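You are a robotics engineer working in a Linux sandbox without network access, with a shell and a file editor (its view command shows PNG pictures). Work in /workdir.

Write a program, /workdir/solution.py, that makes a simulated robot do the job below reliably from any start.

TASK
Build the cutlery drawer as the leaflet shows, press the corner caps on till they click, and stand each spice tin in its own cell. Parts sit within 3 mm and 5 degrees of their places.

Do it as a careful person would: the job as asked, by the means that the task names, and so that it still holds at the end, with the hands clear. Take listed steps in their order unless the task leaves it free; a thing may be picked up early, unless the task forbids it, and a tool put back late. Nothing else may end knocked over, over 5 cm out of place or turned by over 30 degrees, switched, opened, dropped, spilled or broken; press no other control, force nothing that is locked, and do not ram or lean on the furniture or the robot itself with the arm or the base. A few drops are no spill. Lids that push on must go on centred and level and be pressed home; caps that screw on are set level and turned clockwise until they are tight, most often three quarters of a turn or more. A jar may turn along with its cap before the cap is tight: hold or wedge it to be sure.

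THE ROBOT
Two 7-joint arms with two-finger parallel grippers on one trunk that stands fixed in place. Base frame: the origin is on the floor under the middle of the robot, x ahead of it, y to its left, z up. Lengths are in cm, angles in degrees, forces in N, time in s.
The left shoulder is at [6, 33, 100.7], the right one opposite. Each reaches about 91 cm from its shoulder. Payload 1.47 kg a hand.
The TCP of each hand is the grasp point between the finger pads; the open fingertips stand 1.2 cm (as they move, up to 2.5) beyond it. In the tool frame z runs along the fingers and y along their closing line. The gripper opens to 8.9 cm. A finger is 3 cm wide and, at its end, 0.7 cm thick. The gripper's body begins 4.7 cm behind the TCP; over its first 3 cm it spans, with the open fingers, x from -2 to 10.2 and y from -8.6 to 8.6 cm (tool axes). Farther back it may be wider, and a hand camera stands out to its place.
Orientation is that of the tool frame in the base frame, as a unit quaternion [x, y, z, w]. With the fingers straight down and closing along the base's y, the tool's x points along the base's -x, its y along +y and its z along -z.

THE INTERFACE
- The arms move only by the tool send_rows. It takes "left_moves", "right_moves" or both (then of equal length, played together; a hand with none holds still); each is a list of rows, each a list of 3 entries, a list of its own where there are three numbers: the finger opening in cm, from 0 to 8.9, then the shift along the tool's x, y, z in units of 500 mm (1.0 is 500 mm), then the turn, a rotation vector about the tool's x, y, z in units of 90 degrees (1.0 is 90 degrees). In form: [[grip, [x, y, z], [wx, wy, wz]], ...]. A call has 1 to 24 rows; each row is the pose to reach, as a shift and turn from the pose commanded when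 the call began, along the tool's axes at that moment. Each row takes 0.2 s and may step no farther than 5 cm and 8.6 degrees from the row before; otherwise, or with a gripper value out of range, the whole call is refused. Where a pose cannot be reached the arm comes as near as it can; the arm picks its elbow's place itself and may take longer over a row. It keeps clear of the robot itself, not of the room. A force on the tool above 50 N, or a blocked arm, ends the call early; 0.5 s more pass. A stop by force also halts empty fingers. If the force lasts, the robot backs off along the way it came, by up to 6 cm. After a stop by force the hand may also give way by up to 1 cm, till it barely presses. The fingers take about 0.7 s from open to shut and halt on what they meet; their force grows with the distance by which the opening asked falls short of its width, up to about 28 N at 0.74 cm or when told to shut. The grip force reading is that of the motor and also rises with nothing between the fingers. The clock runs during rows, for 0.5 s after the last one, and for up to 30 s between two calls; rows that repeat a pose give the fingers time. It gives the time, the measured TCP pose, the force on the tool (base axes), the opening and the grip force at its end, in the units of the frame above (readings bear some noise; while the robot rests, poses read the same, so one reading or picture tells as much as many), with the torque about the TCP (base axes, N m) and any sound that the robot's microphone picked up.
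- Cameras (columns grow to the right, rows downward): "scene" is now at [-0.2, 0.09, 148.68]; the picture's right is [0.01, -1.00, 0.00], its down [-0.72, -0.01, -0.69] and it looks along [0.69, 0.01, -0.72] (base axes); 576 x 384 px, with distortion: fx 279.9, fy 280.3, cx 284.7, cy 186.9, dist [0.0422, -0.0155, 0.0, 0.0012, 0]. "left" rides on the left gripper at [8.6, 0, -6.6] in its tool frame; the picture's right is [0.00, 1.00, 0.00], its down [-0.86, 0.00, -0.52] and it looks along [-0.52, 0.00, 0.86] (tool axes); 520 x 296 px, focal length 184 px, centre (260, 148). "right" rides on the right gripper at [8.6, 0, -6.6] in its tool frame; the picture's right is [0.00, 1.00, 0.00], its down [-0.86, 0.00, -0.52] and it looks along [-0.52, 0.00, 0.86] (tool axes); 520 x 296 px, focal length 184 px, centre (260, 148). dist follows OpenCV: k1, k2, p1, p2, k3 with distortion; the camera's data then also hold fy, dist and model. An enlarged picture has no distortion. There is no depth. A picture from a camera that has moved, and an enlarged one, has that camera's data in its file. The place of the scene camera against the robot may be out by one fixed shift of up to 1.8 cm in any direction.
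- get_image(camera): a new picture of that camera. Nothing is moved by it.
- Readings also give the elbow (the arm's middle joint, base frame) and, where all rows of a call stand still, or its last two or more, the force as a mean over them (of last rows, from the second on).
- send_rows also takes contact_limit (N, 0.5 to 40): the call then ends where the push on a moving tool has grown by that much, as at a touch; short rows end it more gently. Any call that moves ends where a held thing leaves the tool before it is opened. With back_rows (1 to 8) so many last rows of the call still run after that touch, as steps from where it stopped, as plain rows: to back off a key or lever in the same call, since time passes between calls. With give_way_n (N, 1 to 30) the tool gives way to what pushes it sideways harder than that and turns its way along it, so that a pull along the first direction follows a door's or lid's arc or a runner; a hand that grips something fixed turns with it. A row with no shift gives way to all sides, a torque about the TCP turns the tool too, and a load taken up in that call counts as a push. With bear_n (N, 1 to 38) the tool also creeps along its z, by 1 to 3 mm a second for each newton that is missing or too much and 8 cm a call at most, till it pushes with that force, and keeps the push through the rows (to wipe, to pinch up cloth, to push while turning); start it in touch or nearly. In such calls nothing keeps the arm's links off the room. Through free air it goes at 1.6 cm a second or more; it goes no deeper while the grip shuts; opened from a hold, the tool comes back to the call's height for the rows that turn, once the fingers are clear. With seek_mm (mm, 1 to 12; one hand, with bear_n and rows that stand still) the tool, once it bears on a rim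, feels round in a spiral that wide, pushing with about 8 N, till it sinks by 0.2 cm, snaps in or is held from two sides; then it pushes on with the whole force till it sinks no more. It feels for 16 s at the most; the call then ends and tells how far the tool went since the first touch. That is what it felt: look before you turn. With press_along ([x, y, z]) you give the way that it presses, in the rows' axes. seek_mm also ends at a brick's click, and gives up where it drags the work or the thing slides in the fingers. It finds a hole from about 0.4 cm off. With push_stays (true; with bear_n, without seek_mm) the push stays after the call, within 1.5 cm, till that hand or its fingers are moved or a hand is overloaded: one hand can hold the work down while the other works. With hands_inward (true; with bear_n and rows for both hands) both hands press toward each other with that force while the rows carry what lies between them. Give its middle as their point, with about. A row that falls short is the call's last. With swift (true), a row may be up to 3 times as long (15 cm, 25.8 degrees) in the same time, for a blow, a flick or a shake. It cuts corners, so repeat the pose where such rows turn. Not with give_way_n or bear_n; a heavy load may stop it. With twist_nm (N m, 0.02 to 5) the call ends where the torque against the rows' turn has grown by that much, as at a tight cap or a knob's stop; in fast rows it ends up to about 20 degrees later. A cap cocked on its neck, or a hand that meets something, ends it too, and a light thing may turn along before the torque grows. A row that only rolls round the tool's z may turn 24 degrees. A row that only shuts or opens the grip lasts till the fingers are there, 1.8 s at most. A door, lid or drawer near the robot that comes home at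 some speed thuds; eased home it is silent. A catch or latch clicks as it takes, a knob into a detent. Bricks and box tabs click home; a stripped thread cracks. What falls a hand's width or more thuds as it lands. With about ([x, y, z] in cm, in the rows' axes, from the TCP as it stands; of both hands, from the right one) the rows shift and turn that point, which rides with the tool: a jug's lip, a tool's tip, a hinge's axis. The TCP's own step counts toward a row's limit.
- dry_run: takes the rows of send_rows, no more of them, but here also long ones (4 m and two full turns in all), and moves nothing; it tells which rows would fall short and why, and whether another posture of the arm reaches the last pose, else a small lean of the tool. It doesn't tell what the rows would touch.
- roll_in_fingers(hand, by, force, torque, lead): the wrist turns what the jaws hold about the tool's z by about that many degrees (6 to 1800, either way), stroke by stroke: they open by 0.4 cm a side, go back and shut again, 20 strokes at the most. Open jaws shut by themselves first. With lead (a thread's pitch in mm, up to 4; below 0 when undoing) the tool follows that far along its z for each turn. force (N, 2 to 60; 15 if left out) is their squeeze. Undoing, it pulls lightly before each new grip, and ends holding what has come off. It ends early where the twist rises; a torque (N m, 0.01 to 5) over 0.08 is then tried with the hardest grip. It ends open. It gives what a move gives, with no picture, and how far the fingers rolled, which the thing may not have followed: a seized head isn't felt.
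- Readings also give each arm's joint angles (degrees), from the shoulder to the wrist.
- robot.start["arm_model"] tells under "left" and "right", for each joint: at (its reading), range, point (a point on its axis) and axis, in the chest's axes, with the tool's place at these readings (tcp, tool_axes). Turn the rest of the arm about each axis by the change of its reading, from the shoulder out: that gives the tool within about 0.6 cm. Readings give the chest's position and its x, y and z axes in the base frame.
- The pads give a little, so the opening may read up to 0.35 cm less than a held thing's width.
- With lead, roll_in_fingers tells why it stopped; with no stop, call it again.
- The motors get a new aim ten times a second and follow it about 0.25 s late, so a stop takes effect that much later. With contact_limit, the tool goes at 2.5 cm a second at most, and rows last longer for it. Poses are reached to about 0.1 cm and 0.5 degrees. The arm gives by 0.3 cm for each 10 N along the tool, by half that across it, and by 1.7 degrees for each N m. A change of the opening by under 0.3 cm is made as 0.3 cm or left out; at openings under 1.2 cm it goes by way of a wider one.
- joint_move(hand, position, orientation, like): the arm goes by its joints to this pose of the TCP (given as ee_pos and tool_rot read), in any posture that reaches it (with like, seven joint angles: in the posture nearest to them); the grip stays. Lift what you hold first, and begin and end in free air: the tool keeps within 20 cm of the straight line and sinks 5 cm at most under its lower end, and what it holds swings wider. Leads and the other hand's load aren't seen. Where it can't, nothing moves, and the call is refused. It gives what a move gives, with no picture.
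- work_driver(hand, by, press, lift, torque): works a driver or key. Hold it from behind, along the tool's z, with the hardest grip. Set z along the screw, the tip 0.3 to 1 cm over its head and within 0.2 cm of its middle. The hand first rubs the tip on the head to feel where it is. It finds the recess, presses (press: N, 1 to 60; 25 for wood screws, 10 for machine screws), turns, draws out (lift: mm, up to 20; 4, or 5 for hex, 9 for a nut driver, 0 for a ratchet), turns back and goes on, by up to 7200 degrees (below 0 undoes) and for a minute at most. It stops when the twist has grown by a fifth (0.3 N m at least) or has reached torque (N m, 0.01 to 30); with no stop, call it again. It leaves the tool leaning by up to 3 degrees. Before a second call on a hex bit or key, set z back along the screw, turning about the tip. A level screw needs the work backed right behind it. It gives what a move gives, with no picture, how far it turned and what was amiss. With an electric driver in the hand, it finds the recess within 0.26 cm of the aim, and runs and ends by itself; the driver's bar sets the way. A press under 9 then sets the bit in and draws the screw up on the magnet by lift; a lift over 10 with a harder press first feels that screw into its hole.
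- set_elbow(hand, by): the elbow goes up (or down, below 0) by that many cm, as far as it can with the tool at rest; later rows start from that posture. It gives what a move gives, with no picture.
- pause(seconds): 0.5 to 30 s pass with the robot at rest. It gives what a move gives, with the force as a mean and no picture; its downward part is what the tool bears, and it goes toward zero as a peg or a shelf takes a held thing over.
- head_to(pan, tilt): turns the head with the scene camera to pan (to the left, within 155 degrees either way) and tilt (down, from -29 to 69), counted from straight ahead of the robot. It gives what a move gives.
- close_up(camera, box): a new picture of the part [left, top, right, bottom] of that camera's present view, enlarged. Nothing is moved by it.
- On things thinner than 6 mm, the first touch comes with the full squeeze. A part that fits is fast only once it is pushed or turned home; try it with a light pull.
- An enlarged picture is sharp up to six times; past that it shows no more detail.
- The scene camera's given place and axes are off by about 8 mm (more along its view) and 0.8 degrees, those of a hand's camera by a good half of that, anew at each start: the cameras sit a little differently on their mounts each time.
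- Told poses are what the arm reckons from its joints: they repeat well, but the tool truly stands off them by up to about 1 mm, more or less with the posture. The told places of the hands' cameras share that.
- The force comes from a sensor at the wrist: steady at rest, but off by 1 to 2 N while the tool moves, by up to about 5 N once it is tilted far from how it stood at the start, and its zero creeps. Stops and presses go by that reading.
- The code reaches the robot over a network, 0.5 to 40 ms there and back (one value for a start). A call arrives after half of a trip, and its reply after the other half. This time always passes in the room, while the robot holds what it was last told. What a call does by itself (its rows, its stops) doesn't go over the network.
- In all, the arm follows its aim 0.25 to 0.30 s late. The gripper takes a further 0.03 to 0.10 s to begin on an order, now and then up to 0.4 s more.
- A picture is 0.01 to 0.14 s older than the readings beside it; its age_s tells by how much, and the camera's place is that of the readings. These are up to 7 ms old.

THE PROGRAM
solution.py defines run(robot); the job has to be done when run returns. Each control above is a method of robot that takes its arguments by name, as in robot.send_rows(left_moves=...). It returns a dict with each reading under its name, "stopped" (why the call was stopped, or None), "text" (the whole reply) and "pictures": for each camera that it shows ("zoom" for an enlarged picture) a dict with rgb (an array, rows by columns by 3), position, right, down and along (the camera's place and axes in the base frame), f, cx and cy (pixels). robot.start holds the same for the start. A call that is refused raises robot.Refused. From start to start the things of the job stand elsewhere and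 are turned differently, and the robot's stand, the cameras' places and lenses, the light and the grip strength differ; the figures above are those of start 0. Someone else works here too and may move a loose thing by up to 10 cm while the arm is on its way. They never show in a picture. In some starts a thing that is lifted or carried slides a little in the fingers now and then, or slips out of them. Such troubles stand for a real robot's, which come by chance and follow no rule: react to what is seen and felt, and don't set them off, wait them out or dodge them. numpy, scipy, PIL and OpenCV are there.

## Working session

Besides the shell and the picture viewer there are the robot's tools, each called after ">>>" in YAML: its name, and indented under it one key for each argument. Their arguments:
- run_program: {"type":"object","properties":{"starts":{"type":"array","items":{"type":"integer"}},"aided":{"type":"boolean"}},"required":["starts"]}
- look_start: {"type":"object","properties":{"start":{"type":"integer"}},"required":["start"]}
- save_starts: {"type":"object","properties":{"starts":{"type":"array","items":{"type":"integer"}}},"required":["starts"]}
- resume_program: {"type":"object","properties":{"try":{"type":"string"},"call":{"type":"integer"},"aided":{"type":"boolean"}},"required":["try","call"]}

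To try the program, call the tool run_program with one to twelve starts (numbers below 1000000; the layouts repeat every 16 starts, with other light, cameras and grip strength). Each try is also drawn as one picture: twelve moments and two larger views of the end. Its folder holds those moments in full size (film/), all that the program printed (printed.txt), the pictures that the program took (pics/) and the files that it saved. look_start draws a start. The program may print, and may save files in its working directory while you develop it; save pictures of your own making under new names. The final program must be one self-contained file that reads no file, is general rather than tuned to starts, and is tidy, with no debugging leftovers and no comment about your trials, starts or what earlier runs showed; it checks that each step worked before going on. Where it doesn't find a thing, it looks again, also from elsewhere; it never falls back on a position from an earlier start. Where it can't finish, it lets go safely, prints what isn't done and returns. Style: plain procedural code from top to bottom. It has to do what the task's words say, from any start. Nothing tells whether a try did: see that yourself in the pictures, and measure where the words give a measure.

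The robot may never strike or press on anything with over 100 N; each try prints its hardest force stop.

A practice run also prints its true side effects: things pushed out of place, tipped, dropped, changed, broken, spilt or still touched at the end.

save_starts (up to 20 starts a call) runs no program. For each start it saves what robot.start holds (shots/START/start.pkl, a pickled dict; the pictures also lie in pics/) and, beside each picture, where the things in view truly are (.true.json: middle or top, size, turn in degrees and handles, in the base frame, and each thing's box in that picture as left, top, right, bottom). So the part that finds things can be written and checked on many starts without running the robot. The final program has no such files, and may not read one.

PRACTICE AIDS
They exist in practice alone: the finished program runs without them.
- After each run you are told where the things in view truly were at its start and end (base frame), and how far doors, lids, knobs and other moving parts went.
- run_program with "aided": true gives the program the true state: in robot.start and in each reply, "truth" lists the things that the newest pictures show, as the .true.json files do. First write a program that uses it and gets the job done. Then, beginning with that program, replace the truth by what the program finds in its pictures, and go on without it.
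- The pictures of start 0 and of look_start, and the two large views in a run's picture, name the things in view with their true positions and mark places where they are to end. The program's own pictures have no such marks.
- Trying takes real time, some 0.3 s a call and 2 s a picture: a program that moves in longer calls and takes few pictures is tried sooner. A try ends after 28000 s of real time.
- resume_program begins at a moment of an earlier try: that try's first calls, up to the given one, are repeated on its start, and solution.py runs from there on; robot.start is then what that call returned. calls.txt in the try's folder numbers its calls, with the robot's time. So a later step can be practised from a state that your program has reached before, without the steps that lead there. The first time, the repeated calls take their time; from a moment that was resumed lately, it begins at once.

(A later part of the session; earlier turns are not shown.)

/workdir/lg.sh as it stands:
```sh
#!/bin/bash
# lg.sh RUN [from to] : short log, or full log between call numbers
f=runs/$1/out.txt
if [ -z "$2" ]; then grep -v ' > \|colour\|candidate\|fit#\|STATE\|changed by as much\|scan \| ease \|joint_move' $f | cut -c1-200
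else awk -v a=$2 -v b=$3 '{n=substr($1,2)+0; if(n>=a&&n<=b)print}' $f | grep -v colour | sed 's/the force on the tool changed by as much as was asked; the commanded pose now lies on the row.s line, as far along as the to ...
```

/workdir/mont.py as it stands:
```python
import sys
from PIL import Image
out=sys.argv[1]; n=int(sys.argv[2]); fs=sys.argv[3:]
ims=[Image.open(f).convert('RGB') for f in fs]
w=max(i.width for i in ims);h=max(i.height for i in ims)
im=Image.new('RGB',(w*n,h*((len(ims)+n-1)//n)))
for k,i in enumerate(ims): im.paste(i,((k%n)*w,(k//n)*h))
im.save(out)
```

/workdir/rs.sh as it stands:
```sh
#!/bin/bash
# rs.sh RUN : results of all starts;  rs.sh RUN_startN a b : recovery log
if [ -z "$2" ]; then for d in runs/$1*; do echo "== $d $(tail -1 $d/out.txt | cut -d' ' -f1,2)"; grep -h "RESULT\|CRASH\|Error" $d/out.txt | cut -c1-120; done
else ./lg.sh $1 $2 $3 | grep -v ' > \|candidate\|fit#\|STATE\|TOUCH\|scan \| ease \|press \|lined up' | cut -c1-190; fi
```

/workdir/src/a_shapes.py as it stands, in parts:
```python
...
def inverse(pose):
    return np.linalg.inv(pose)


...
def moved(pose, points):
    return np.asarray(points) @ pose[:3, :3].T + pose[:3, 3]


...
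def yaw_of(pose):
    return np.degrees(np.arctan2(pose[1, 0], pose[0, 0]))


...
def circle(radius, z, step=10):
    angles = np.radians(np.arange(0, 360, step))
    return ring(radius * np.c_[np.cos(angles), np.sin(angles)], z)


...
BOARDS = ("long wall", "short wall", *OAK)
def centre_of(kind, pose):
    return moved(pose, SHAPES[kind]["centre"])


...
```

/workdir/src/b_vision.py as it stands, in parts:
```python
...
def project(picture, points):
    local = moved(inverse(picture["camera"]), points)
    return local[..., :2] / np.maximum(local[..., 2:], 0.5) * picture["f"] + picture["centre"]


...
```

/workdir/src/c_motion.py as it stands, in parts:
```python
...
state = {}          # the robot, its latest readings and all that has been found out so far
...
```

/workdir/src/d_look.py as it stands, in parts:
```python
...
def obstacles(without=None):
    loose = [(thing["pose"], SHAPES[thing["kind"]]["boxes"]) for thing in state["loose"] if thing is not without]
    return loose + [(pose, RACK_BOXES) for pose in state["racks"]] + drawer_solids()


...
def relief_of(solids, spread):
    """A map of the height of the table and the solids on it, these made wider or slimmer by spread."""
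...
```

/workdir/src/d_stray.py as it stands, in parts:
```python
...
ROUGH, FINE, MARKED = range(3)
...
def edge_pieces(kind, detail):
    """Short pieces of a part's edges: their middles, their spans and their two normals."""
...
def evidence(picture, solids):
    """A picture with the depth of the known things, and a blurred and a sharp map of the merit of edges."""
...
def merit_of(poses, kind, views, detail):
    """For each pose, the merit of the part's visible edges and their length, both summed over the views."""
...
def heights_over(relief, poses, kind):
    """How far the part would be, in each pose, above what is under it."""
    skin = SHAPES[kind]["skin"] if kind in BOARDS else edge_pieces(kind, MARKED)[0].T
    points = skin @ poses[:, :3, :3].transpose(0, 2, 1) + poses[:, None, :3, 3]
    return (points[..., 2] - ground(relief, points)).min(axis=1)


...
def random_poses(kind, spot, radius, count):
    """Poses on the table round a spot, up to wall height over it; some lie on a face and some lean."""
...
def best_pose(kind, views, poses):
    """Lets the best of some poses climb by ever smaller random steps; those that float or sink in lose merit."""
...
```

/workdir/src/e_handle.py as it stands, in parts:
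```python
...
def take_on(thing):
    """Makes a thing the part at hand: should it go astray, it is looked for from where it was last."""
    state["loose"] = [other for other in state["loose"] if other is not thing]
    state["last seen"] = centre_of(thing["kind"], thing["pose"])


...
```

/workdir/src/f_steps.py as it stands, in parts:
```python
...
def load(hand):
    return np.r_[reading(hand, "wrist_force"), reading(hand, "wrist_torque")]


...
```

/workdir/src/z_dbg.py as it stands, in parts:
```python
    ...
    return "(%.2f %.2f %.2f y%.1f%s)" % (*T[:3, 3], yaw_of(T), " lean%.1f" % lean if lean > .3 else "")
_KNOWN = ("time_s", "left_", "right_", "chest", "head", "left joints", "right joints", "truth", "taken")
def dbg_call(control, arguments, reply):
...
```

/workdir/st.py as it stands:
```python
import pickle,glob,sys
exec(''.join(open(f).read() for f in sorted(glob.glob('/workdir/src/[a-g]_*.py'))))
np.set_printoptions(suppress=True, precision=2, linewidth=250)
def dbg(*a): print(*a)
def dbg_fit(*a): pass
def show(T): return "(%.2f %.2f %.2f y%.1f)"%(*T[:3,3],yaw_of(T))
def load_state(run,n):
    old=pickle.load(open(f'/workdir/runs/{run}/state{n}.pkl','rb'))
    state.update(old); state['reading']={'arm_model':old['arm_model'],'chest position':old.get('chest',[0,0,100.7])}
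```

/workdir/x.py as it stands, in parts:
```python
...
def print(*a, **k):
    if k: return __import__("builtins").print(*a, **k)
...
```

>>> run_program:
  starts: [1,3,5,2,6,7,8,11,10,12]
  aided: true

```text
start 1: the program ran to its end; ended at 938 s after 644 calls; force stops 0; side effects: none; picture: runs/027_start1/film.png
truly, at the start (base frame, cm): drawer floor middle [69.3, -1.0, 76.5], turned -80.0 degrees; corner post middle [52.4, 39.1, 77.4], turned -96.0 degrees; corner post middle [53.0, 32.1, 77.4], turned -124.0 degrees; corner post middle [63.3, 37.8, 77.4], turned -122.0 degrees; corner post middle [69.6, 38.6, 77.4], turned -68.0 degrees; long drawer wall middle [69.5, 20.2, 77.4], turned 0.0 degrees; short drawer wall middle [69.5, 28.2, 77.4], turned 0.0 degrees; long drawer wall middle [69.5, 24.2, 77.4], turned 0.0 degrees; short drawer wall middle [70.1, 32.2, 77.4], turned -1.0 degrees; oak cross rail middle [69.5, -22.2, 77.4], turned 0.0 degrees; oak divider middle [69.5, -26.2, 77.4], turned 0.0 degrees; oak divider middle [69.5, -30.2, 77.4], turned 0.0 degrees; oak divider middle [69.7, -34.2, 77.4], turned -1.0 degrees; paprika tin middle [74.5, -46.9, 78.0], turned -68.0 degrees; turmeric tin middle [57.6, -41.7, 78.0], turned -65.0 degrees; basil tin middle [87.1, -31.1, 78.0], turned -79.0 degrees
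truly, at the end (base frame, cm): drawer floor middle [65.0, -1.0, 76.5], turned -81.0 degrees; corner post middle [50.3, 11.8, 79.0], turned -82.0 degrees; corner post middle [75.0, 15.7, 79.0], turned -171.0 degrees; corner post middle [79.7, -13.9, 79.0], turned 99.0 degrees; corner post middle [55.0, -17.8, 79.0], turned 8.0 degrees; long drawer wall middle [77.3, 0.9, 78.6], turned -81.0 degrees; short drawer wall middle [67.4, -15.9, 78.6], turned 9.0 degrees; long drawer wall middle [52.7, -3.1, 78.6], turned -81.0 degrees; short drawer wall middle [62.7, 13.7, 78.6], turned 9.0 degrees; oak cross rail middle [69.5, -22.2, 77.4], turned 0.0 degrees; oak divider middle [69.5, -26.2, 77.4], turned 0.0 degrees; oak divider middle [69.5, -30.2, 77.4], turned 0.0 degrees; oak divider middle [69.7, -34.2, 77.4], turned -1.0 degrees; paprika tin middle [74.5, -46.9, 78.0], turned -68.0 degrees; turmeric tin middle [57.6, -41.7, 78.0], turned -65.0 degrees; basil tin middle [87.1, -31.1, 78.0], turned -79.0 degrees

start 3: the program ran to its end; ended at 962 s after 652 calls; force stops 0; side effects: none; picture: runs/027_start3/film.png
truly, at the start (base frame, cm): drawer floor middle [65.8, -1.4, 76.5], turned -87.0 degrees; corner post middle [53.5, 31.8, 77.4], turned -58.0 degrees; corner post middle [65.6, 38.0, 77.4], turned -78.0 degrees; corner post middle [76.9, 36.6, 77.4], turned -112.0 degrees; corner post middle [84.7, 38.4, 77.4], turned -114.0 degrees; long drawer wall middle [69.5, 20.2, 77.4], turned 0.0 degrees; short drawer wall middle [69.5, 28.2, 77.4], turned 0.0 degrees; long drawer wall middle [69.5, 24.2, 77.4], turned 0.0 degrees; short drawer wall middle [69.5, 32.2, 77.4], turned 0.0 degrees; oak cross rail middle [69.5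, -22.2, 77.4], turned 0.0 degrees; oak divider middle [69.5, -26.2, 77.4], turned 0.0 degrees; oak divider middle [69.5, -30.2, 77.4], turned 0.0 degrees; oak divider middle [69.5, -34.2, 77.4], turned 0.0 degrees; paprika tin middle [71.5, -44.0, 78.0], turned -89.0 degrees; turmeric tin middle [56.0, -42.8, 78.0], turned -114.0 degrees; basil tin middle [78.5, -40.3, 78.0], turned -109.0 degrees
truly, at the end (base frame, cm): drawer floor middle [64.8, -1.1, 76.5], turned -81.0 degrees; corner post middle [50.2, 11.9, 79.0], turned -81.0 degrees; corner post middle [54.7, -17.8, 79.0], turned 8.0 degrees; corner post middle [79.4, -14.0, 79.0], turned 99.0 degrees; corner post middle [74.9, 15.7, 79.0], turned -171.0 degrees; long drawer wall middle [77.2, 0.8, 78.6], turned -81.0 degrees; short drawer wall middle [62.6, 13.8, 78.6], turned 9.0 degrees; long drawer wall middle [52.4, -3.0, 78.6], turned -81.0 degrees; short drawer wall middle [67.1, -15.9, 78.6], turned 9.0 degrees; oak cross rail middle [69.5, -22.2, 77.4], turned 0.0 degrees; oak divider middle [69.5, -26.2, 77.4], turned 0.0 degrees; oak divider middle [69.5, -30.2, 77.4], turned 0.0 degrees; oak divider middle [69.5, -34.2, 77.4], turned 0.0 degrees; paprika tin middle [71.5, -44.0, 78.0], turned -89.0 degrees; turmeric tin middle [56.0, -42.8, 78.0], turned -114.0 degrees; basil tin middle [78.5, -40.3, 78.0], turned -109.0 degrees

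start 5: the program ran to its end; ended at 950 s after 671 calls; force stops 0; side effects: none; picture: runs/027_start5/film.png
truly, at the start (base frame, cm): drawer floor middle [69.4, -0.5, 76.5], turned -87.0 degrees; corner post middle [53.5, 35.6, 77.4], turned -76.0 degrees; corner post middle [60.5, 37.8, 77.4], turned -97.0 degrees; corner post middle [65.7, 37.6, 77.4], turned -115.0 degrees; corner post middle [87.9, 35.9, 77.4], turned -78.0 degrees; long drawer wall middle [69.5, 20.2, 77.4], turned 0.0 degrees; short drawer wall middle [69.5, 28.2, 77.4], turned 0.0 degrees; long drawer wall middle [69.5, 24.2, 77.4], turned 0.0 degrees; short drawer wall middle [69.5, 32.2, 77.4], turned 0.0 degrees; oak cross rail middle [69.5, -22.2, 77.4], turned 0.0 degrees; oak divider middle [69.5, -26.2, 77.4], turned 0.0 degrees; oak divider middle [69.5, -30.2, 77.4], turned 0.0 degrees; oak divider middle [69.5, -34.2, 77.4], turned 0.0 degrees; paprika tin middle [74.5, -44.6, 78.0], turned -88.0 degrees; turmeric tin middle [53.7, -43.5, 78.0], turned -87.0 degrees; basil tin middle [89.8, -33.6, 78.0], turned -102.0 degrees
truly, at the end (base frame, cm): drawer floor middle [64.8, -1.1, 76.5], turned -81.0 degrees; corner post middle [54.7, -17.8, 79.0], turned 9.0 degrees; corner post middle [50.2, 11.9, 79.0], turned -82.0 degrees; corner post middle [79.4, -14.1, 79.0], turned 99.0 degrees; corner post middle [74.9, 15.6, 79.0], turned -171.0 degrees; long drawer wall middle [77.2, 0.7, 78.6], turned -81.0 degrees; short drawer wall middle [67.0, -15.9, 78.6], turned 9.0 degrees; long drawer wall middle [52.5, -3.0, 78.6], turned -81.0 degrees; short drawer wall middle [62.6, 13.7, 78.6], turned 9.0 degrees; oak cross rail middle [69.5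, -22.2, 77.4], turned 0.0 degrees; oak divider middle [69.5, -26.2, 77.4], turned 0.0 degrees; oak divider middle [69.5, -30.2, 77.4], turned 0.0 degrees; oak divider middle [69.5, -34.2, 77.4], turned 0.0 degrees; paprika tin middle [74.5, -44.6, 78.0], turned -88.0 degrees; turmeric tin middle [53.7, -43.5, 78.0], turned -87.0 degrees; basil tin middle [89.8, -33.6, 78.0], turned -102.0 degrees

start 2: the program ran to its end; ended at 1212 s after 862 calls; force stops 0; side effects: none; picture: runs/027_start2/film.png
truly, at the start (base frame, cm): drawer floor middle [68.3, -1.5, 76.5], turned -90.0 degrees; corner post middle [54.9, 36.2, 77.4], turned -82.0 degrees; corner post middle [61.9, 36.8, 77.4], turned -87.0 degrees; corner post middle [74.8, 37.2, 77.4], turned -84.0 degrees; corner post middle [80.3, 36.8, 77.4], turned -111.0 degrees; long drawer wall middle [69.5, 20.2, 77.4], turned 0.0 degrees; short drawer wall middle [69.5, 28.2, 77.4], turned 0.0 degrees; long drawer wall middle [69.5, 24.2, 77.4], turned 0.0 degrees; short drawer wall middle [69.5, 32.2, 77.4], turned 0.0 degrees; oak cross rail middle [69.5, -22.2, 77.4], turned 0.0 degrees; oak divider middle [69.5, -26.2, 77.4], turned 0.0 degrees; oak divider middle [69.5, -30.2, 77.4], turned 0.0 degrees; oak divider middle [69.5, -34.2, 77.4], turned 0.0 degrees; paprika tin middle [75.2, -41.3, 78.0], turned -94.0 degrees; turmeric tin middle [56.5, -44.5, 78.0], turned -106.0 degrees; basil tin middle [88.3, -36.1, 78.0], turned -73.0 degrees
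truly, at the end (base frame, cm): drawer floor middle [62.8, -1.1, 76.5], turned -81.0 degrees; corner post middle [52.6, -17.8, 79.0], turned 8.0 degrees; corner post middle [72.9, 15.6, 79.0], turned -172.0 degrees; corner post middle [48.2, 11.8, 79.0], turned -81.0 degrees; corner post middle [77.4, -14.0, 79.0], turned 98.0 degrees; long drawer wall middle [75.1, 0.7, 78.6], turned -81.0 degrees; short drawer wall middle [65.1, -16.0, 78.6], turned 9.0 degrees; long drawer wall middle [50.5, -3.0, 78.6], turned -81.0 degrees; short drawer wall middle [60.5, 13.7, 78.6], turned 9.0 degrees; oak cross rail middle [69.5, -22.2, 77.4], turned 0.0 degrees; oak divider middle [69.5, -26.2, 77.4], turned 0.0 degrees; oak divider middle [69.5, -30.2, 77.4], turned 0.0 degrees; oak divider middle [69.5, -34.2, 77.4], turned 0.0 degrees; paprika tin middle [75.2, -41.3, 78.0], turned -94.0 degrees; turmeric tin middle [56.5, -44.5, 78.0], turned -106.0 degrees; basil tin middle [88.3, -36.1, 78.0], turned -73.0 degrees

start 6: the program ran to its end; ended at 1236 s after 882 calls; force stops 0; side effects: none; picture: runs/027_start6/film.png
truly, at the start (base frame, cm): drawer floor middle [68.2, -1.2, 76.5], turned -89.0 degrees; corner post middle [52.9, 34.0, 77.4], turned -109.0 degrees; corner post middle [58.5, 36.5, 77.4], turned -62.0 degrees; corner post middle [75.4, 37.5, 77.4], turned -93.0 degrees; corner post middle [87.3, 35.1, 77.4], turned -65.0 degrees; long drawer wall middle [69.5, 20.2, 77.4], turned 0.0 degrees; short drawer wall middle [69.5, 28.2, 77.4], turned 0.0 degrees; long drawer wall middle [69.5, 24.2, 77.4], turned 0.0 degrees; short drawer wall middle [69.5, 32.2, 77.4], turned 0.0 degrees; oak cross rail middle [69.5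, -22.2, 77.4], turned 0.0 degrees; oak divider middle [69.5, -26.2, 77.4], turned 0.0 degrees; oak divider middle [69.5, -30.2, 77.4], turned 0.0 degrees; oak divider middle [69.5, -34.2, 77.4], turned 0.0 degrees; paprika tin middle [72.2, -43.9, 78.0], turned -83.0 degrees; turmeric tin middle [55.5, -43.4, 78.0], turned -125.0 degrees; basil tin middle [88.0, -31.3, 78.0], turned -91.0 degrees
truly, at the end (base frame, cm): drawer floor middle [64.7, -1.1, 76.5], turned -81.0 degrees; corner post middle [50.0, 11.8, 79.0], turned -81.0 degrees; corner post middle [54.6, -17.8, 79.0], turned 9.0 degrees; corner post middle [79.3, -14.0, 79.0], turned 99.0 degrees; corner post middle [74.7, 15.7, 79.0], turned -171.0 degrees; long drawer wall middle [77.0, 0.8, 78.6], turned -81.0 degrees; short drawer wall middle [62.4, 13.7, 78.6], turned 9.0 degrees; long drawer wall middle [52.3, -3.0, 78.6], turned -81.0 degrees; short drawer wall middle [67.0, -15.9, 78.6], turned 9.0 degrees; oak cross rail middle [69.5, -22.2, 77.4], turned 0.0 degrees; oak divider middle [69.5, -26.2, 77.4], turned 0.0 degrees; oak divider middle [69.5, -30.2, 77.4], turned 0.0 degrees; oak divider middle [69.5, -34.2, 77.4], turned 0.0 degrees; paprika tin middle [72.2, -43.9, 78.0], turned -83.0 degrees; turmeric tin middle [55.5, -43.4, 78.0], turned -125.0 degrees; basil tin middle [88.0, -31.3, 78.0], turned -91.0 degrees

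start 7: the program ran to its end; ended at 1059 s after 773 calls; force stops 0; side effects: none; picture: runs/027_start7/film.png
truly, at the start (base frame, cm): drawer floor middle [68.3, -2.4, 76.5], turned -88.0 degrees; corner post middle [52.6, 34.6, 77.4], turned -75.0 degrees; corner post middle [65.6, 38.8, 77.4], turned -116.0 degrees; corner post middle [75.6, 37.6, 77.4], turned -80.0 degrees; corner post middle [84.8, 37.4, 77.4], turned -74.0 degrees; long drawer wall middle [69.5, 20.2, 77.4], turned 0.0 degrees; short drawer wall middle [69.5, 28.2, 77.4], turned 0.0 degrees; long drawer wall middle [69.5, 24.2, 77.4], turned 0.0 degrees; short drawer wall middle [69.5, 32.2, 77.4], turned 0.0 degrees; oak cross rail middle [69.5, -22.2, 77.4], turned 0.0 degrees; oak divider middle [69.5, -26.2, 77.4], turned 0.0 degrees; oak divider middle [69.5, -30.2, 77.4], turned 0.0 degrees; oak divider middle [69.5, -34.2, 77.4], turned 0.0 degrees; paprika tin middle [73.9, -41.8, 78.0], turned -87.0 degrees; turmeric tin middle [58.4, -42.6, 78.0], turned -114.0 degrees; basil tin middle [91.5, -34.9, 78.0], turned -112.0 degrees
truly, at the end (base frame, cm): drawer floor middle [64.7, -1.1, 76.5], turned -81.0 degrees; corner post middle [54.7, -17.9, 79.0], turned 9.0 degrees; corner post middle [79.4, -14.0, 79.0], turned 99.0 degrees; corner post middle [50.0, 11.8, 79.0], turned -82.0 degrees; corner post middle [74.7, 15.7, 79.0], turned -171.0 degrees; long drawer wall middle [77.1, 0.8, 78.6], turned -81.0 degrees; short drawer wall middle [62.4, 13.7, 78.6], turned 9.0 degrees; long drawer wall middle [52.3, -3.2, 78.6], turned -81.0 degrees; short drawer wall middle [67.1, -16.0, 78.6], turned 9.0 degrees; oak cross rail middle [71.5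, -0.1, 78.6], turned 99.0 degrees; oak divider middle [63.5, 6.2, 78.6], turned 9.0 degrees; oak divider middle [64.8, -1.2, 78.6], turned 9.0 degrees; oak divider middle [66.0, -8.6, 78.6], turned 9.0 degrees; paprika tin middle [73.9, -41.8, 78.0], turned -87.0 degrees; turmeric tin middle [58.4, -42.6, 78.0], turned -114.0 degrees; basil tin middle [91.5, -34.9, 78.0], turned -112.0 degrees

start 8: the program ran to its end; ended at 827 s after 579 calls; force stops 1, the hardest at 50 N; side effects: none; picture: runs/027_start8/film.png
truly, at the start (base frame, cm): drawer floor middle [68.0, -1.0, 76.5], turned -93.0 degrees; corner post middle [54.1, 35.1, 77.4], turned -118.0 degrees; corner post middle [65.7, 38.7, 77.4], turned -95.0 degrees; corner post middle [70.8, 38.4, 77.4], turned -76.0 degrees; corner post middle [86.1, 35.2, 77.4], turned -116.0 degrees; long drawer wall middle [69.5, 20.2, 77.4], turned 0.0 degrees; short drawer wall middle [69.5, 28.2, 77.4], turned 0.0 degrees; long drawer wall middle [69.5, 24.2, 77.4], turned 0.0 degrees; short drawer wall middle [69.5, 32.2, 77.4], turned 0.0 degrees; oak cross rail middle [69.5, -22.2, 77.4], turned 0.0 degrees; oak divider middle [69.5, -26.2, 77.4], turned 0.0 degrees; oak divider middle [69.5, -30.2, 77.4], turned 0.0 degrees; oak divider middle [70.1, -34.2, 77.4], turned 1.0 degrees; paprika tin middle [73.3, -40.1, 78.0], turned -94.0 degrees; turmeric tin middle [56.7, -46.1, 78.0], turned -111.0 degrees; basil tin middle [85.7, -44.9, 78.0], turned -74.0 degrees
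truly, at the end (base frame, cm): drawer floor middle [66.4, -0.8, 76.5], turned -79.0 degrees; corner post middle [51.3, 11.6, 79.0], turned -78.0 degrees; corner post middle [81.5, -13.2, 79.0], turned 101.0 degrees; corner post middle [56.8, -17.8, 79.0], turned 7.0 degrees; corner post middle [75.9, 16.3, 79.0], turned -170.0 degrees; long drawer wall middle [78.7, 1.5, 78.6], turned -79.0 degrees; short drawer wall middle [63.6, 14.0, 78.6], turned 11.0 degrees; long drawer wall middle [54.1, -3.1, 78.6], turned -79.0 degrees; short drawer wall middle [69.3, -15.6, 78.6], turned 11.0 degrees; oak cross rail middle [65.4, -10.2, 80.0], turned 36.0 degrees; oak divider middle [69.5, -26.2, 77.4], turned 0.0 degrees; oak divider middle [69.5, -30.2, 77.4], turned 0.0 degrees; oak divider middle [70.1, -34.2, 77.4], turned 1.0 degrees; paprika tin middle [73.3, -40.1, 78.0], turned -94.0 degrees; turmeric tin middle [56.7, -46.1, 78.0], turned -111.0 degrees; basil tin middle [85.7, -44.9, 78.0], turned -74.0 degrees

start 11: the program ran to its end; ended at 1308 s after 877 calls; force stops 0; side effects: none; picture: runs/027_start11/film.png
truly, at the start (base frame, cm): drawer floor middle [66.6, 0.4, 76.5], turned -96.0 degrees; corner post middle [55.3, 36.1, 77.4], turned -56.0 degrees; corner post middle [64.0, 37.9, 77.4], turned -117.0 degrees; corner post middle [76.6, 38.4, 77.4], turned -82.0 degrees; corner post middle [85.5, 38.7, 77.4], turned -65.0 degrees; long drawer wall middle [69.5, 20.2, 77.4], turned 0.0 degrees; short drawer wall middle [69.5, 28.2, 77.4], turned 0.0 degrees; long drawer wall middle [69.5, 24.2, 77.4], turned 0.0 degrees; short drawer wall middle [69.5, 32.2, 77.4], turned 0.0 degrees; oak cross rail middle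 [69.5, -22.2, 77.4], turned 0.0 degrees; oak divider middle [69.5, -26.2, 77.4], turned 0.0 degrees; oak divider middle [69.5, -30.2, 77.4], turned 0.0 degrees; oak divider middle [69.5, -34.2, 77.4], turned 0.0 degrees; paprika tin middle [73.5, -46.1, 78.0], turned -83.0 degrees; turmeric tin middle [56.2, -40.7, 78.0], turned -108.0 degrees; basil tin middle [89.6, -41.4, 78.0], turned -91.0 degrees
truly, at the end (base frame, cm): drawer floor middle [64.8, -1.1, 76.5], turned -81.0 degrees; corner post middle [54.8, -17.9, 79.0], turned 14.0 degrees; corner post middle [79.5, -14.1, 79.0], turned 98.0 degrees; corner post middle [50.2, 11.8, 79.0], turned -81.0 degrees; corner post middle [74.9, 15.7, 79.0], turned -171.0 degrees; long drawer wall middle [77.3, 0.9, 78.6], turned -81.0 degrees; short drawer wall middle [67.2, -15.9, 78.6], turned 8.0 degrees; long drawer wall middle [52.4, -3.0, 78.6], turned -81.0 degrees; short drawer wall middle [62.6, 13.8, 78.6], turned 9.0 degrees; oak cross rail middle [71.6, 0.0, 78.6], turned 99.0 degrees; oak divider middle [63.8, 6.3, 78.6], turned 9.0 degrees; oak divider middle [66.0, -8.5, 78.6], turned 9.0 degrees; oak divider middle [64.9, -1.1, 78.6], turned 9.0 degrees; paprika tin middle [73.5, -46.1, 78.0], turned -83.0 degrees; turmeric tin middle [56.2, -40.7, 78.0], turned -108.0 degrees; basil tin middle [89.6, -41.4, 78.0], turned -91.0 degrees

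start 10: the program ran to its end; ended at 1695 s after 1198 calls; force stops 0; side effects: cutlery turmeric on the floor; picture: runs/027_start10/film.png
truly, at the start (base frame, cm): drawer floor middle [65.0, 0.1, 76.5], turned -91.0 degrees; corner post middle [56.5, 37.8, 77.4], turned -108.0 degrees; corner post middle [65.2, 37.0, 77.4], turned -96.0 degrees; corner post middle [75.8, 38.1, 77.4], turned -76.0 degrees; corner post middle [87.5, 38.7, 77.4], turned -60.0 degrees; long drawer wall middle [69.5, 20.2, 77.4], turned 0.0 degrees; short drawer wall middle [69.5, 28.2, 77.4], turned 0.0 degrees; long drawer wall middle [69.5, 24.2, 77.4], turned 0.0 degrees; short drawer wall middle [69.5, 32.2, 77.4], turned 0.0 degrees; oak cross rail middle [69.5, -22.2, 77.4], turned 0.0 degrees; oak divider middle [69.5, -26.2, 77.4], turned 0.0 degrees; oak divider middle [68.7, -30.2, 77.4], turned -1.0 degrees; oak divider middle [69.5, -34.2, 77.4], turned 0.0 degrees; paprika tin middle [74.5, -44.0, 78.0], turned -78.0 degrees; turmeric tin middle [56.2, -46.6, 78.0], turned -73.0 degrees; basil tin middle [85.5, -45.2, 78.0], turned -86.0 degrees
truly, at the end (base frame, cm): drawer floor middle [64.8, -1.0, 76.5], turned -81.0 degrees; corner post middle [50.1, 11.9, 79.0], turned -81.0 degrees; corner post middle [79.5, -13.9, 79.0], turned 98.0 degrees; corner post middle [54.8, -17.8, 79.0], turned 11.0 degrees; corner post middle [74.9, 15.8, 79.0], turned -171.0 degrees; long drawer wall middle [77.2, 1.0, 78.6], turned -81.0 degrees; short drawer wall middle [67.2, -15.7, 78.6], turned 9.0 degrees; long drawer wall middle [52.4, -2.9, 78.6], turned -81.0 degrees; short drawer wall middle [62.5, 13.9, 78.6], turned 9.0 degrees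; oak cross rail middle [71.6, 0.1, 78.6], turned 99.0 degrees; oak divider middle [64.9, -1.0, 78.6], turned 9.0 degrees; oak divider middle [66.1, -8.4, 78.6], turned 9.0 degrees; oak divider middle [63.6, 6.4, 78.6], turned 9.0 degrees; paprika tin middle [72.6, 11.6, 79.6], turned -81.0 degrees; turmeric tin middle [56.2, -29.0, 2.2], turned 115.0 degrees; basil tin middle [75.0, -3.2, 79.6], turned 156.0 degrees

start 12: the program ran to its end; ended at 1350 s after 967 calls; force stops 0; side effects: none; picture: runs/027_start12/film.png
truly, at the start (base frame, cm): drawer floor middle [66.2, -2.0, 76.5], turned -86.0 degrees; corner post middle [60.4, 38.4, 77.4], turned -58.0 degrees; corner post middle [65.9, 37.3, 77.4], turned -81.0 degrees; corner post middle [86.2, 28.8, 77.4], turned -74.0 degrees; corner post middle [88.5, 39.4, 77.4], turned -107.0 degrees; long drawer wall middle [69.5, 20.2, 77.4], turned 0.0 degrees; short drawer wall middle [69.5, 28.2, 77.4], turned 0.0 degrees; long drawer wall middle [69.5, 24.2, 77.4], turned 0.0 degrees; short drawer wall middle [69.5, 32.2, 77.4], turned 0.0 degrees; oak cross rail middle [69.5, -22.2, 77.4], turned 0.0 degrees; oak divider middle [69.5, -26.2, 77.4], turned 0.0 degrees; oak divider middle [69.5, -30.2, 77.4], turned 0.0 degrees; oak divider middle [69.5, -34.2, 77.4], turned 0.0 degrees; paprika tin middle [73.4, -43.7, 78.0], turned -90.0 degrees; turmeric tin middle [57.3, -44.1, 78.0], turned -121.0 degrees; basil tin middle [85.0, -40.7, 78.0], turned -57.0 degrees
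truly, at the end (base frame, cm): drawer floor middle [64.9, -1.1, 76.5], turned -81.0 degrees; corner post middle [54.8, -17.9, 79.0], turned 9.0 degrees; corner post middle [79.5, -14.0, 79.0], turned 99.0 degrees; corner post middle [50.2, 11.9, 79.0], turned -81.0 degrees; corner post middle [75.0, 15.7, 79.0], turned -171.0 degrees; long drawer wall middle [77.3, 0.9, 78.6], turned -81.0 degrees; short drawer wall middle [62.5, 13.8, 78.6], turned 9.0 degrees; long drawer wall middle [52.4, -3.0, 78.6], turned -81.0 degrees; short drawer wall middle [67.1, -15.9, 78.6], turned 9.0 degrees; oak cross rail middle [71.5, 0.0, 78.6], turned 99.0 degrees; oak divider middle [65.9, -8.4, 78.6], turned 9.0 degrees; oak divider middle [64.8, -1.1, 78.6], turned 9.0 degrees; oak divider middle [63.7, 6.3, 78.6], turned 9.0 degrees; paprika tin middle [72.7, 11.6, 79.6], turned -92.0 degrees; turmeric tin middle [73.9, 4.2, 79.6], turned -144.0 degrees; basil tin middle [75.1, -3.3, 79.6], turned -42.0 degrees
```

```bash
cd /workdir; ./rs.sh 027 | sed 's/^\[[0-9 s]*\] RESULT//' | tr '\n' ';' | sed 's/==/\n/g'; echo; cat > rs2.sh <<'E'
#!/bin/bash
./rs.sh $1 $2 $3 | grep -v "picked\|set_down\| hold \|locate\|left the tool\|DROPPED\|joint_move\|heard" | sed "s/(array(//; s/hand out of reach, approached as far as the arm can/OOR/; s/-0\. /0 /g; s/ 0\. / 0 /g" | cut -c1-175
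E
chmod +x rs2.sh; ./rs2.sh 027_start8 400 600
```

```text
 runs/027_start1 [644 938s]; back wall ok 251 110; front wall ok 361 125; right wall ok 486 90; left wall ok 576 66;
 runs/027_start10 [1198 1695s]; paprika tin ok 646 69;[1044 1456s] CRASH lost; turmeric tin FAILED 715 333; basil tin ok 1048 86; pepper tin ok 1134 62;
 runs/027_start11 [876 1308s]; cross rail ok 397 108; left divider ok 505 141; middle divider ok 646 131; right divider ok 777 97;
 runs/027_start12 [967 1350s]; paprika tin ok 620 68; turmeric tin ok 688 97; basil tin ok 785 62; pepper tin ok 847 118;
 runs/027_start2 [862 1212s]; back right cap ok 420 186; front right cap ok 606 128; front left cap ok 734 63; back left cap ok 797 63;
 runs/027_start3 [652 962s]; back wall ok 258 104; front wall ok 362 86; right wall ok 448 107; left wall ok 555 95;
 runs/027_start5 [671 950s]; back wall ok 314 87; front wall ok 401 67; right wall ok 468 115; left wall ok 583 86;
 runs/027_start6 [882 1236s]; back right cap ok 474 77; front right cap ok 551 122; front left cap ok 673 144; back left cap ok 817 63;
 runs/027_start7 [773 1059s]; cross rail ok 409 92; left divider ok 501 91; middle divider ok 592 106; right divider ok 698 73;
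 runs/027_start8 [579 827s];
[414 554s] plan short wall (69.51 28.22 74.42 y0.1) 0.40 left [-0.59 0 5.79] [ 0.06 36. 0.12] [ 8.62 36. 0 ] True
[450 596s] plan rail (69.66 -22.12 74.37 y0.1) 7.78 right [-0.59 0 5.79] [ 0.05 36. 0.08] [98.68 36. 0 ] True
[460 613s] INJECT rail (66.54 -12.19 85.31 y42.0)
[473 630s] STRAY#88 rough rail [55.74 4.68 74.5 ] up [0 0.94 -0.33] yaw 97 m 0.44 share 0.23 [0.44 0.44 0.12] [-7.66, 15.28, -5.6 ]), 95)
[482 649s] STRAY#89 close rail [52.31 -5.58 73.91] up [0 -0.99 -0.14] yaw -89 m 1.03 share 0.35 [1.03 1.03 0.74] [-11.09, 5.02, -6.19]), 95)
[483 658s] ! send_rows ['stops so far: 1, the hardest at 50 N', 'stopped in row 18 (left hand): the force on the tool passed its limit at 50 N (the readings are from after the
[483 658s] SETBACK cross rail the left arm was stopped: stopped in row 18 (left hand): the force on the tool passed its limit at 50 N (the readings are from after the stop); t
[484 660s] ! send_rows ['stops so far: 1, the hardest at 50 N']
[485 662s] ! send_rows ['stops so far: 1, the hardest at 50 N']
[486 666s] ! send_rows ['stops so far: 1, the hardest at 50 N']
[488 669s] ! send_rows ['stops so far: 1, the hardest at 50 N']
[489 672s] ! send_rows ['stops so far: 1, the hardest at 50 N']
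[491 675s] ! send_rows ['stops so far: 1, the hardest at 50 N']
[493 677s] ! send_rows ['stops so far: 1, the hardest at 50 N']
[495 678s] ! send_rows ['stops so far: 1, the hardest at 50 N']
[496 681s] ! send_rows ['stops so far: 1, the hardest at 50 N']
[498 686s] ! send_rows ['stops so far: 1, the hardest at 50 N']
[499 686s] STRAY#91 rough rail [ 52.5 -11.74 73.95] up [-0.01 -0.97 -0.24] yaw -90 m 1.11 share 0.27 [1.09 1.09 0.71] [-10.9 , -1.24, -6.05]), 94)
[500 694s] ! send_rows ['stops so far: 1, the hardest at 50 N']
[502 696s] ! send_rows ['stops so far: 1, the hardest at 50 N']
[504 699s] ! send_rows ['stops so far: 1, the hardest at 50 N']
[506 701s] ! send_rows ['stops so far: 1, the hardest at 50 N']
[507 701s] STRAY#92 close rail [52.41 -5.52 73.88] up [-0.02 0.96 -0.28] yaw 90 m 1.01 share 0.31 [1.01 1.01 0.75] [-10.99, 4.98, -6.12]), 94)
[508 710s] ! send_rows ['stops so far: 1, the hardest at 50 N']
[509 714s] ! send_rows ['stops so far: 1, the hardest at 50 N']
[510 716s] ! send_rows ['stops so far: 1, the hardest at 50 N']
[511 717s] ! send_rows ['stops so far: 1, the hardest at 50 N']
[512 720s] draw_out left [2.5 0.01 0 ]
[513 723s] ! send_rows ['stops so far: 1, the hardest at 50 N']
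[514 724s] ! send_rows ['stops so far: 1, the hardest at 50 N']
[515 725s] ! send_rows ['stops so far: 1, the hardest at 50 N']
[516 728s] ! send_rows ['stops so far: 1, the hardest at 50 N']
[518 731s] ! send_rows ['stops so far: 1, the hardest at 50 N']
[519 734s] ! send_rows ['stops so far: 1, the hardest at 50 N']
[521 736s] ! send_rows ['stops so far: 1, the hardest at 50 N']
[523 739s] ! send_rows ['stops so far: 1, the hardest at 50 N']
[525 741s] ! send_rows ['stops so far: 1, the hardest at 50 N']
[526 741s] STRAY#93 close rail [ 49.15 -12.06 78.41] up [0 0.01 1. ] yaw -90 m 0.86 share 0.13 [1.02 1.02 0.99] [-16.25, -1.76, -1.59]), 93)
[527 746s] ! send_rows ['stops so far: 1, the hardest at 50 N']
[529 749s] ! send_rows ['stops so far: 1, the hardest at 50 N']
[531 751s] ! send_rows ['stops so far: 1, the hardest at 50 N']
[533 754s] ! send_rows ['stops so far: 1, the hardest at 50 N']
[534 754s] STRAY#94 rough rail [54.51 -4.51 78.6 ] up [0 0.01 -1. ] yaw -79 m 1.31 share 0.13 [1.23 1.23 1.1 ] [-10.89, 5.79, -1.4 ]), 93)
[535 765s] ! send_rows ['stops so far: 1, the hardest at 50 N']
[537 768s] ! send_rows ['stops so far: 1, the hardest at 50 N']
[539 770s] ! send_rows ['stops so far: 1, the hardest at 50 N']
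[541 773s] ! send_rows ['stops so far: 1, the hardest at 50 N']
[542 773s] STRAY#95 close rail [ 52.57 -11.92 74.16] up [-0.01 1. 0.09] yaw 90 m 1.21 share 0.31 [1.17 1.17 0.83] [-12.83, -1.62, -5.84]), 93)
[543 782s] ! send_rows ['stops so far: 1, the hardest at 50 N']
[544 787s] ! send_rows ['stops so far: 1, the hardest at 50 N']
[546 792s] ! send_rows ['stops so far: 1, the hardest at 50 N']
[547 793s] ! send_rows ['stops so far: 1, the hardest at 50 N']
[548 797s] ! send_rows ['stops so far: 1, the hardest at 50 N']
[549 797s] SETBACK cross rail the drawer is not where it was
[550 798s] ! send_rows ['stops so far: 1, the hardest at 50 N']
[551 799s] ! send_rows ['stops so far: 1, the hardest at 50 N']
[552 800s] ! send_rows ['stops so far: 1, the hardest at 50 N']
[553 800s] SETBACK cross rail the drawer is not where it was
[554 802s] ! send_rows ['stops so far: 1, the hardest at 50 N']
[555 803s] ! send_rows ['stops so far: 1, the hardest at 50 N']
[556 804s] ! send_rows ['stops so far: 1, the hardest at 50 N']
[557 804s] SETBACK cross rail the drawer is not where it was
[558 805s] ! send_rows ['stops so far: 1, the hardest at 50 N']
[559 806s] ! send_rows ['stops so far: 1, the hardest at 50 N']
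[560 808s] ! send_rows ['stops so far: 1, the hardest at 50 N']
[561 808s] SETBACK cross rail the drawer is not where it was
[562 809s] ! send_rows ['stops so far: 1, the hardest at 50 N']
[563 810s] ! send_rows ['stops so far: 1, the hardest at 50 N']
[564 811s] ! send_rows ['stops so far: 1, the hardest at 50 N']
[565 811s] SETBACK cross rail the drawer is not where it was
[566 813s] ! send_rows ['stops so far: 1, the hardest at 50 N']
[567 813s] ! send_rows ['stops so far: 1, the hardest at 50 N']
[568 815s] ! send_rows ['stops so far: 1, the hardest at 50 N']
[569 815s] SETBACK cross rail the drawer is not where it was
[570 816s] ! send_rows ['stops so far: 1, the hardest at 50 N']
[571 817s] ! send_rows ['stops so far: 1, the hardest at 50 N']
[572 819s] ! send_rows ['stops so far: 1, the hardest at 50 N']
[573 819s] SETBACK cross rail the drawer is not where it was
[574 820s] ! send_rows ['stops so far: 1, the hardest at 50 N']
[575 821s] ! send_rows ['stops so far: 1, the hardest at 50 N']
[576 822s] ! send_rows ['stops so far: 1, the hardest at 50 N']
[578 826s] ! send_rows ['stops so far: 1, the hardest at 50 N']
[579 827s] ! send_rows ['stops so far: 1, the hardest at 50 N']
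```

```bash
cd /workdir && sed -i 's/"truth", "taken")/"truth", "taken", "stops so far")/' src/z_dbg.py && sed -i 's/\\|heard"/\\|heard\\|stops so far"/' rs2.sh && python3 mont.py m1.png 1 runs/027_start8/fit088.jpg runs/027_start8/fit089.jpg runs/027_start8/fit091.jpg; ./rs2.sh 027_start10 715 900
```

```text
[715 907s] RESULT paprika tin ok 646 69
[719 912s] plan turmeric (56.19 -46.52 73.93 y3.1) 4.49 right [-0.54 -0.54 8.96] [48.11 50. 0 ] [38.83 50. 0 ] True
[727 926s] INJECT turmeric (64.55 -22.40 83.78 y-0.4)
[743 948s] STRAY#119 rough turmeric [68.31 -4.31 76.57] up [ 0.72 0.65 -0.25] yaw -96 m 0.43 share 0.13 [0.43 0.43 0.43] [12.11, 24.69, 74.37]), 90)
[755 964s] STRAY#120 close turmeric [75.22 -3.79 75.11] up [-0.02 -1. 0.03] yaw -172 m 0.25 share 0.15 [0.25 0.25 0.25] [19.02, 25.21, 72.91]), 90)
[755 964s] STRAY#121 rough turmeric [ 64.7 -32.01 73.89] up [-0.91 -0.42 0.07] yaw -178 m 0.43 share 0.11 [0.43 0.43 0.43] [ 8.5 , -3.01, 71.69]), 90)
[767 990s] STRAY#122 close turmeric [ 74.33 -30.07 79.85] up [ 0.91 -0.23 0.34] yaw 115 m 0.14 share 0.27 [0.14 0.14 0.14] [18.13, -1.07, 77.65]), 90)
[775 1002s] STRAY#123 rough turmeric [ 54.69 -38.99 78.07] up [-0.06 0.12 0.99] yaw -30 m 0.62 share 0.12 [0.62 0.62 0.62] [-1.51, -9.99, 75.87]), 90)
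[787 1018s] STRAY#124 close turmeric [ 54.7 -39.49 77.9 ] up [-0.01 0 1. ] yaw 122 m 0.76 share 0.23 [0.76 0.76 0.76] [ -1.5 , -10.49, 75.7 ]), 90)
[787 1018s] STRAY#125 rough turmeric [ 54.64 -39.63 77.86] up [0.04 0.04 1. ] yaw -152 m 1.35 share 0.20 [1.35 1.35 1.35] [ -1.56, -10.63, 75.66]), 90)
[799 1042s] STRAY#126 close turmeric [ 54.62 -39.65 77.82] up [ 0.04 -0.05 1. ] yaw -61 m 0.86 share 0.24 [0.86 0.86 0.86] [ -1.58, -10.65, 75.62]), 90)
[807 1054s] STRAY#127 rough turmeric [ 95.76 -20.15 76.1 ] up [ 0.7 0.71 -0.02] yaw 162 m 0.73 share 0.17 [0.73 0.73 0.73] [39.56, 8.85, 73.9 ]), 90)
[819 1070s] STRAY#128 close turmeric [ 95.82 -20.18 75.41] up [-0.79 -0.61 0.04] yaw -13 m 0.32 share 0.05 [0.32 0.32 0.32] [39.62, 8.82, 73.21]), 90)
[819 1070s] STRAY#129 rough turmeric [ 76.75 -10.45 76.68] up [0.95 0.09 0.3 ] yaw -103 m 0.44 share 0.22 [0.44 0.44 0.44] [20.55, 18.55, 74.48]), 90)
[831 1093s] STRAY#130 close turmeric [ 76.25 -10.59 76.11] up [-0.99 -0.01 0.1 ] yaw -87 m 0.35 share 0.19 [0.35 0.35 0.35] [20.05, 18.41, 73.91]), 90)
[839 1106s] STRAY#131 rough turmeric [66.02 2.97 74.87] up [-0.29 0.95 0.07] yaw -82 m 0.54 share 0.14 [0.54 0.54 0.54] [ 9.82, 31.97, 72.67]), 90)
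[852 1124s] STRAY#132 close turmeric [72.53 4.32 79.37] up [ 0.37 -0.93 0.06] yaw 10 m 0.38 share 0.19 [0.38 0.38 0.38] [16.33, 33.32, 77.17]), 90)
[852 1124s] STRAY#133 rough turmeric [51.7 20.68 75.44] up [ 0.88 -0.47 0.04] yaw 176 m 0.32 share 0.07 [0.32 0.32 0.32] [-4.5 , 49.68, 73.24]), 90)
[864 1148s] STRAY#134 close turmeric [39.59 29.19 84.9 ] up [-0.27 0.23 0.93] yaw -113 m 0.08 share 0.40 [0.08 0.08 0.08] [-16.61, 58.19, 82.7 ]), 90)
[873 1164s] STRAY#135 rough turmeric [ 94.65 -19.5 78.24] up [ 0.78 -0.31 -0.55] yaw -117 m 0.30 share 0.09 [0.3 0.3 0.3] [38.45, 9.5 , 76.04]), 90)
[884 1187s] STRAY#136 rough turmeric [ 54.75 -39.49 77.89] up [0.01 0 1. ] yaw -117 m 0.39 share 0.12 [0.39 0.39 0.39] [ -1.45, -10.49, 75.69]), 90)
[896 1203s] STRAY#137 close turmeric [ 54.7 -39.48 77.88] up [ 0.01 -0.01 1. ] yaw 2 m 0.85 share 0.27 [0.85 0.85 0.85] [ -1.5 , -10.48, 75.68]), 90)
[896 1203s] STRAY#138 rough turmeric [ 54.68 -39.48 77.87] up [0 0.01 1. ] yaw 152 m 1.18 share 0.19 [1.18 1.18 1.18] [ -1.52, -10.48, 75.67]), 90)
```

View /workdir/m1.png

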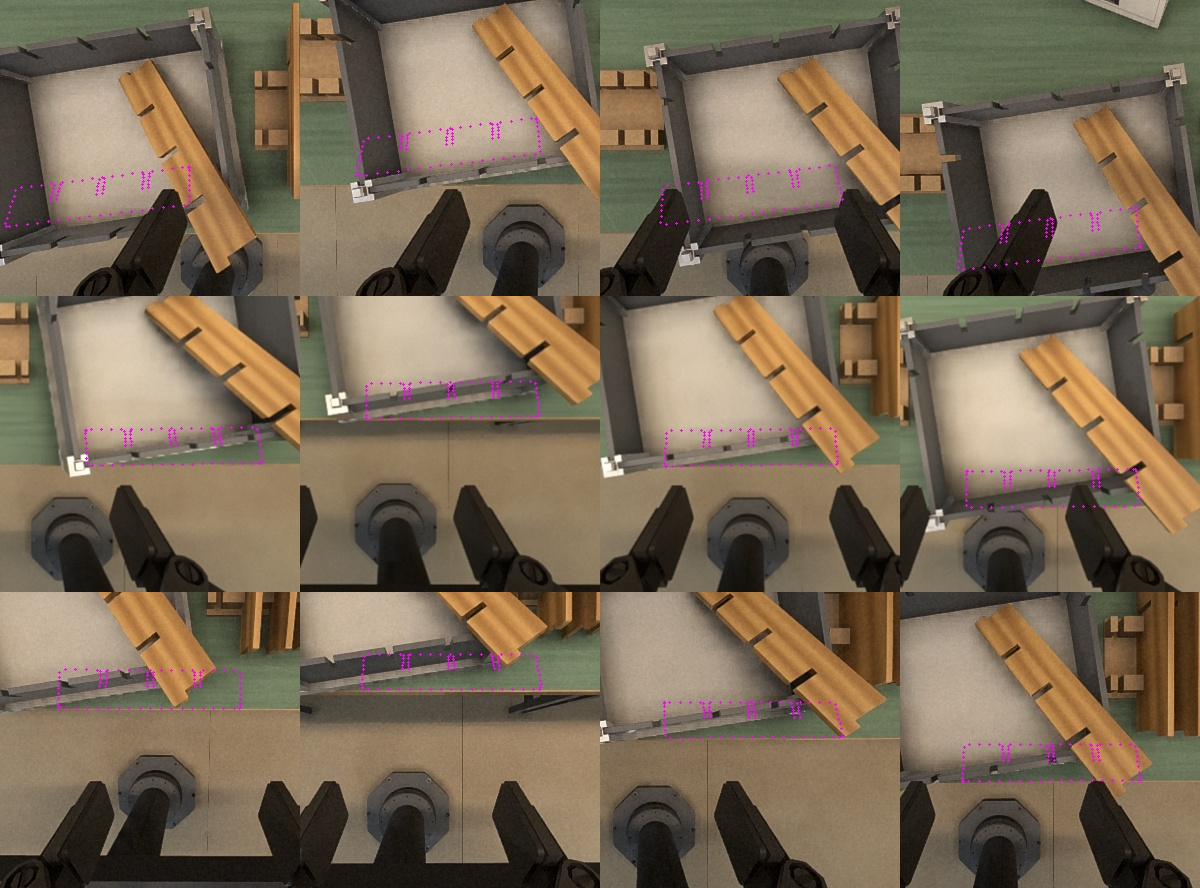

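```bash
cd /workdir && cat > sv.py <<'E'
from st import *
import st,time
def load_stray(run,k):
    tag,kind,pics,pose,T,S,am=pickle.load(open(f'/workdir/runs/{run}/stray{k:03d}.pkl','rb'))
    state.clear(); state.update(S); state['reading']={'arm_model':am,'chest position':[0,0,100.7]}
    views=[evidence(dict(p,rgb=p['rgb'].astype(np.float32)),obstacles()) for p in pics]
    return tag,kind,views,pose,T
def draw(kind,views,pose):
    ims=[]; c=centre_of(kind,pose)
    for p in views[:4]:
        im = np.ascontiguousarray(p["rgb"].astype(np.uint8)[..., ::-1])
        mm, s, n1, n2 = edge_pieces(kind, MARKED); eye = moved(inverse(pose), p["camera"][:3, 3])
        for u, v in project(p, moved(pose, mm.T[(((eye - mm.T) * n1.T).sum(1) > 0) != (((eye - mm.T) * n2.T).sum(1) > 0)])):
            cv2.circle(im, (int(round(u)), int(round(v))), 1 if p["f"] > 250 or kind in BOARDS else 0, (255, 0, 255), -1)
        u = int(np.clip(project(p, c)[0], 150, 370)); ims.append(im[:, u - 150:u + 150])
    return np.hstack(ims)
E
cat > t10.py <<'E'
from sv import *
tag,kind,views,pose,T=load_stray('027_start8',88); print(T, state['last seen'])
def rep(p): 
    print(centre_of(kind,p),p[2,:3],yaw_of(p),[merit_of(p[None],kind,views,d)[0]/37.4 for d in (0,1)],heights_over(relief_of(obstacles(),-.25),p[None],kind),heights_over(relief_of(obstacles(),.5),p[None],kind))
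rep(pose)
for r,n in ((3,60000),(20,300000),(20,300000)):
    t=time.time(); rep(best_pose(kind,views,random_poses(kind,np.array(T['centre']),r,n))); print(time.time()-t)
E
OMP_NUM_THREADS=1 python3 t10.py; grep -h "STRAY.*close" runs/02[67]*/out.txt | grep -v turmeric | sed 's/.*close \([a-z ]*\) \[.* m \(.*\) share \([-0-9.]*\) .*/\1 \2 \3/' | sort | awk '{k=$1; if(NF==4){k=$1$2} a[k]=a[k]" "$(NF-1)"/"$NF} END{for(k in a)print k,a[k]}'
```

```text
{'name': 'oak cross rail', 'centre': [63.4, -10.6, 80.1], 'size': [30.8, 0.8, 6.0], 'yaw': 34.0, 'tilt': 95, 'foot_top_z': [75.6, 84.6]} [66.53 -9.33 88.37]
[55.74  4.68 74.5 ] [-0.    0.94 -0.33] 96.84849895853705 [array([0.41], dtype=float32), array([0.42], dtype=float32)] [-8.47] [-8.47]
[ 63.51 -10.5   80.09] [-0.25 -0.96 -0.09] 34.49518886376878 [array([1.], dtype=float32), array([1.91], dtype=float32)] [-0.08] [-5.52]
2.428194522857666
[ 57.56 -14.58  81.94] [ 0.25  0.96 -0.1 ] -145.691749955006 [array([0.63], dtype=float32), array([1.19], dtype=float32)] [0.12] [-0.32]
5.386655330657959
[ 74.25 -30.66  81.39] [-0.1  -0.69  0.72] -2.9224385325766944 [array([0.27], dtype=float32), array([0.4], dtype=float32)] [0.49] [-1.76]
5.630208730697632
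basil  1.15/0.25 1.28/0.21 1.42/0.31
divider  1.16/0.21 1.48/0.26 1.50/0.28 1.67/0.27 1.76/0.32 1.81/0.31 1.82/0.32 1.83/0.32 1.91/0.32 1.92/0.34 1.97/0.29 2.01/0.35 2.14/0.37 2.32/0.37
shortwall  1.64/0.29 1.78/0.30 1.84/0.31 1.92/0.32 1.95/0.32 1.96/0.33 1.97/0.33 2.09/0.35 2.18/0.34 2.50/0.37 2.51/0.36 3.22/0.45
cap  1.61/0.27 1.76/0.30 1.90/0.32 2.00/0.34 2.53/0.41 2.53/0.43 2.64/0.39 2.68/0.39 2.70/0.44 2.77/0.41 2.78/0.41 2.85/0.41 2.85/0.42 2.88/0.42 2.93/0.43 2.98/0.44 3.23/0.47 3.25/0.47 3.40/0.49
longwall  1.73/0.30 1.81/0.32 1.83/0.33 1.84/0.30 1.87/0.31 1.90/0.33 1.99/0.32 2.02/0.34 2.02/0.34 2.04/0.35 2.17/0.37 2.53/0.37 2.59/0.36 2.95/0.42 3.16/0.44 3.92/0.52
rail  0.86/0.13 1.01/0.31 1.03/0.35 1.21/0.31 1.81/0.32 1.92/0.33 1.94/0.28 2.27/0.34
pepper  0.92/0.20 1.49/0.32 1.64/0.27 2.02/0.33
post  1.02/0.21 1.11/0.23 1.13/0.23 1.15/0.23 1.21/0.24 1.24/0.25 1.30/0.26 1.35/0.21 1.39/0.28 1.45/0.29 1.48/0.29 1.58/0.24 1.60/0.33 1.62/0.25 1.66/0.33 1.75/0.27 1.80/0.28 1.86/0.32 1.87/0.29 1.88/0.29 1.90/0.30 2.01/0.31 2.19/0.34 2.45/0.38
paprika  1.21/0.32 1.44/0.31
```

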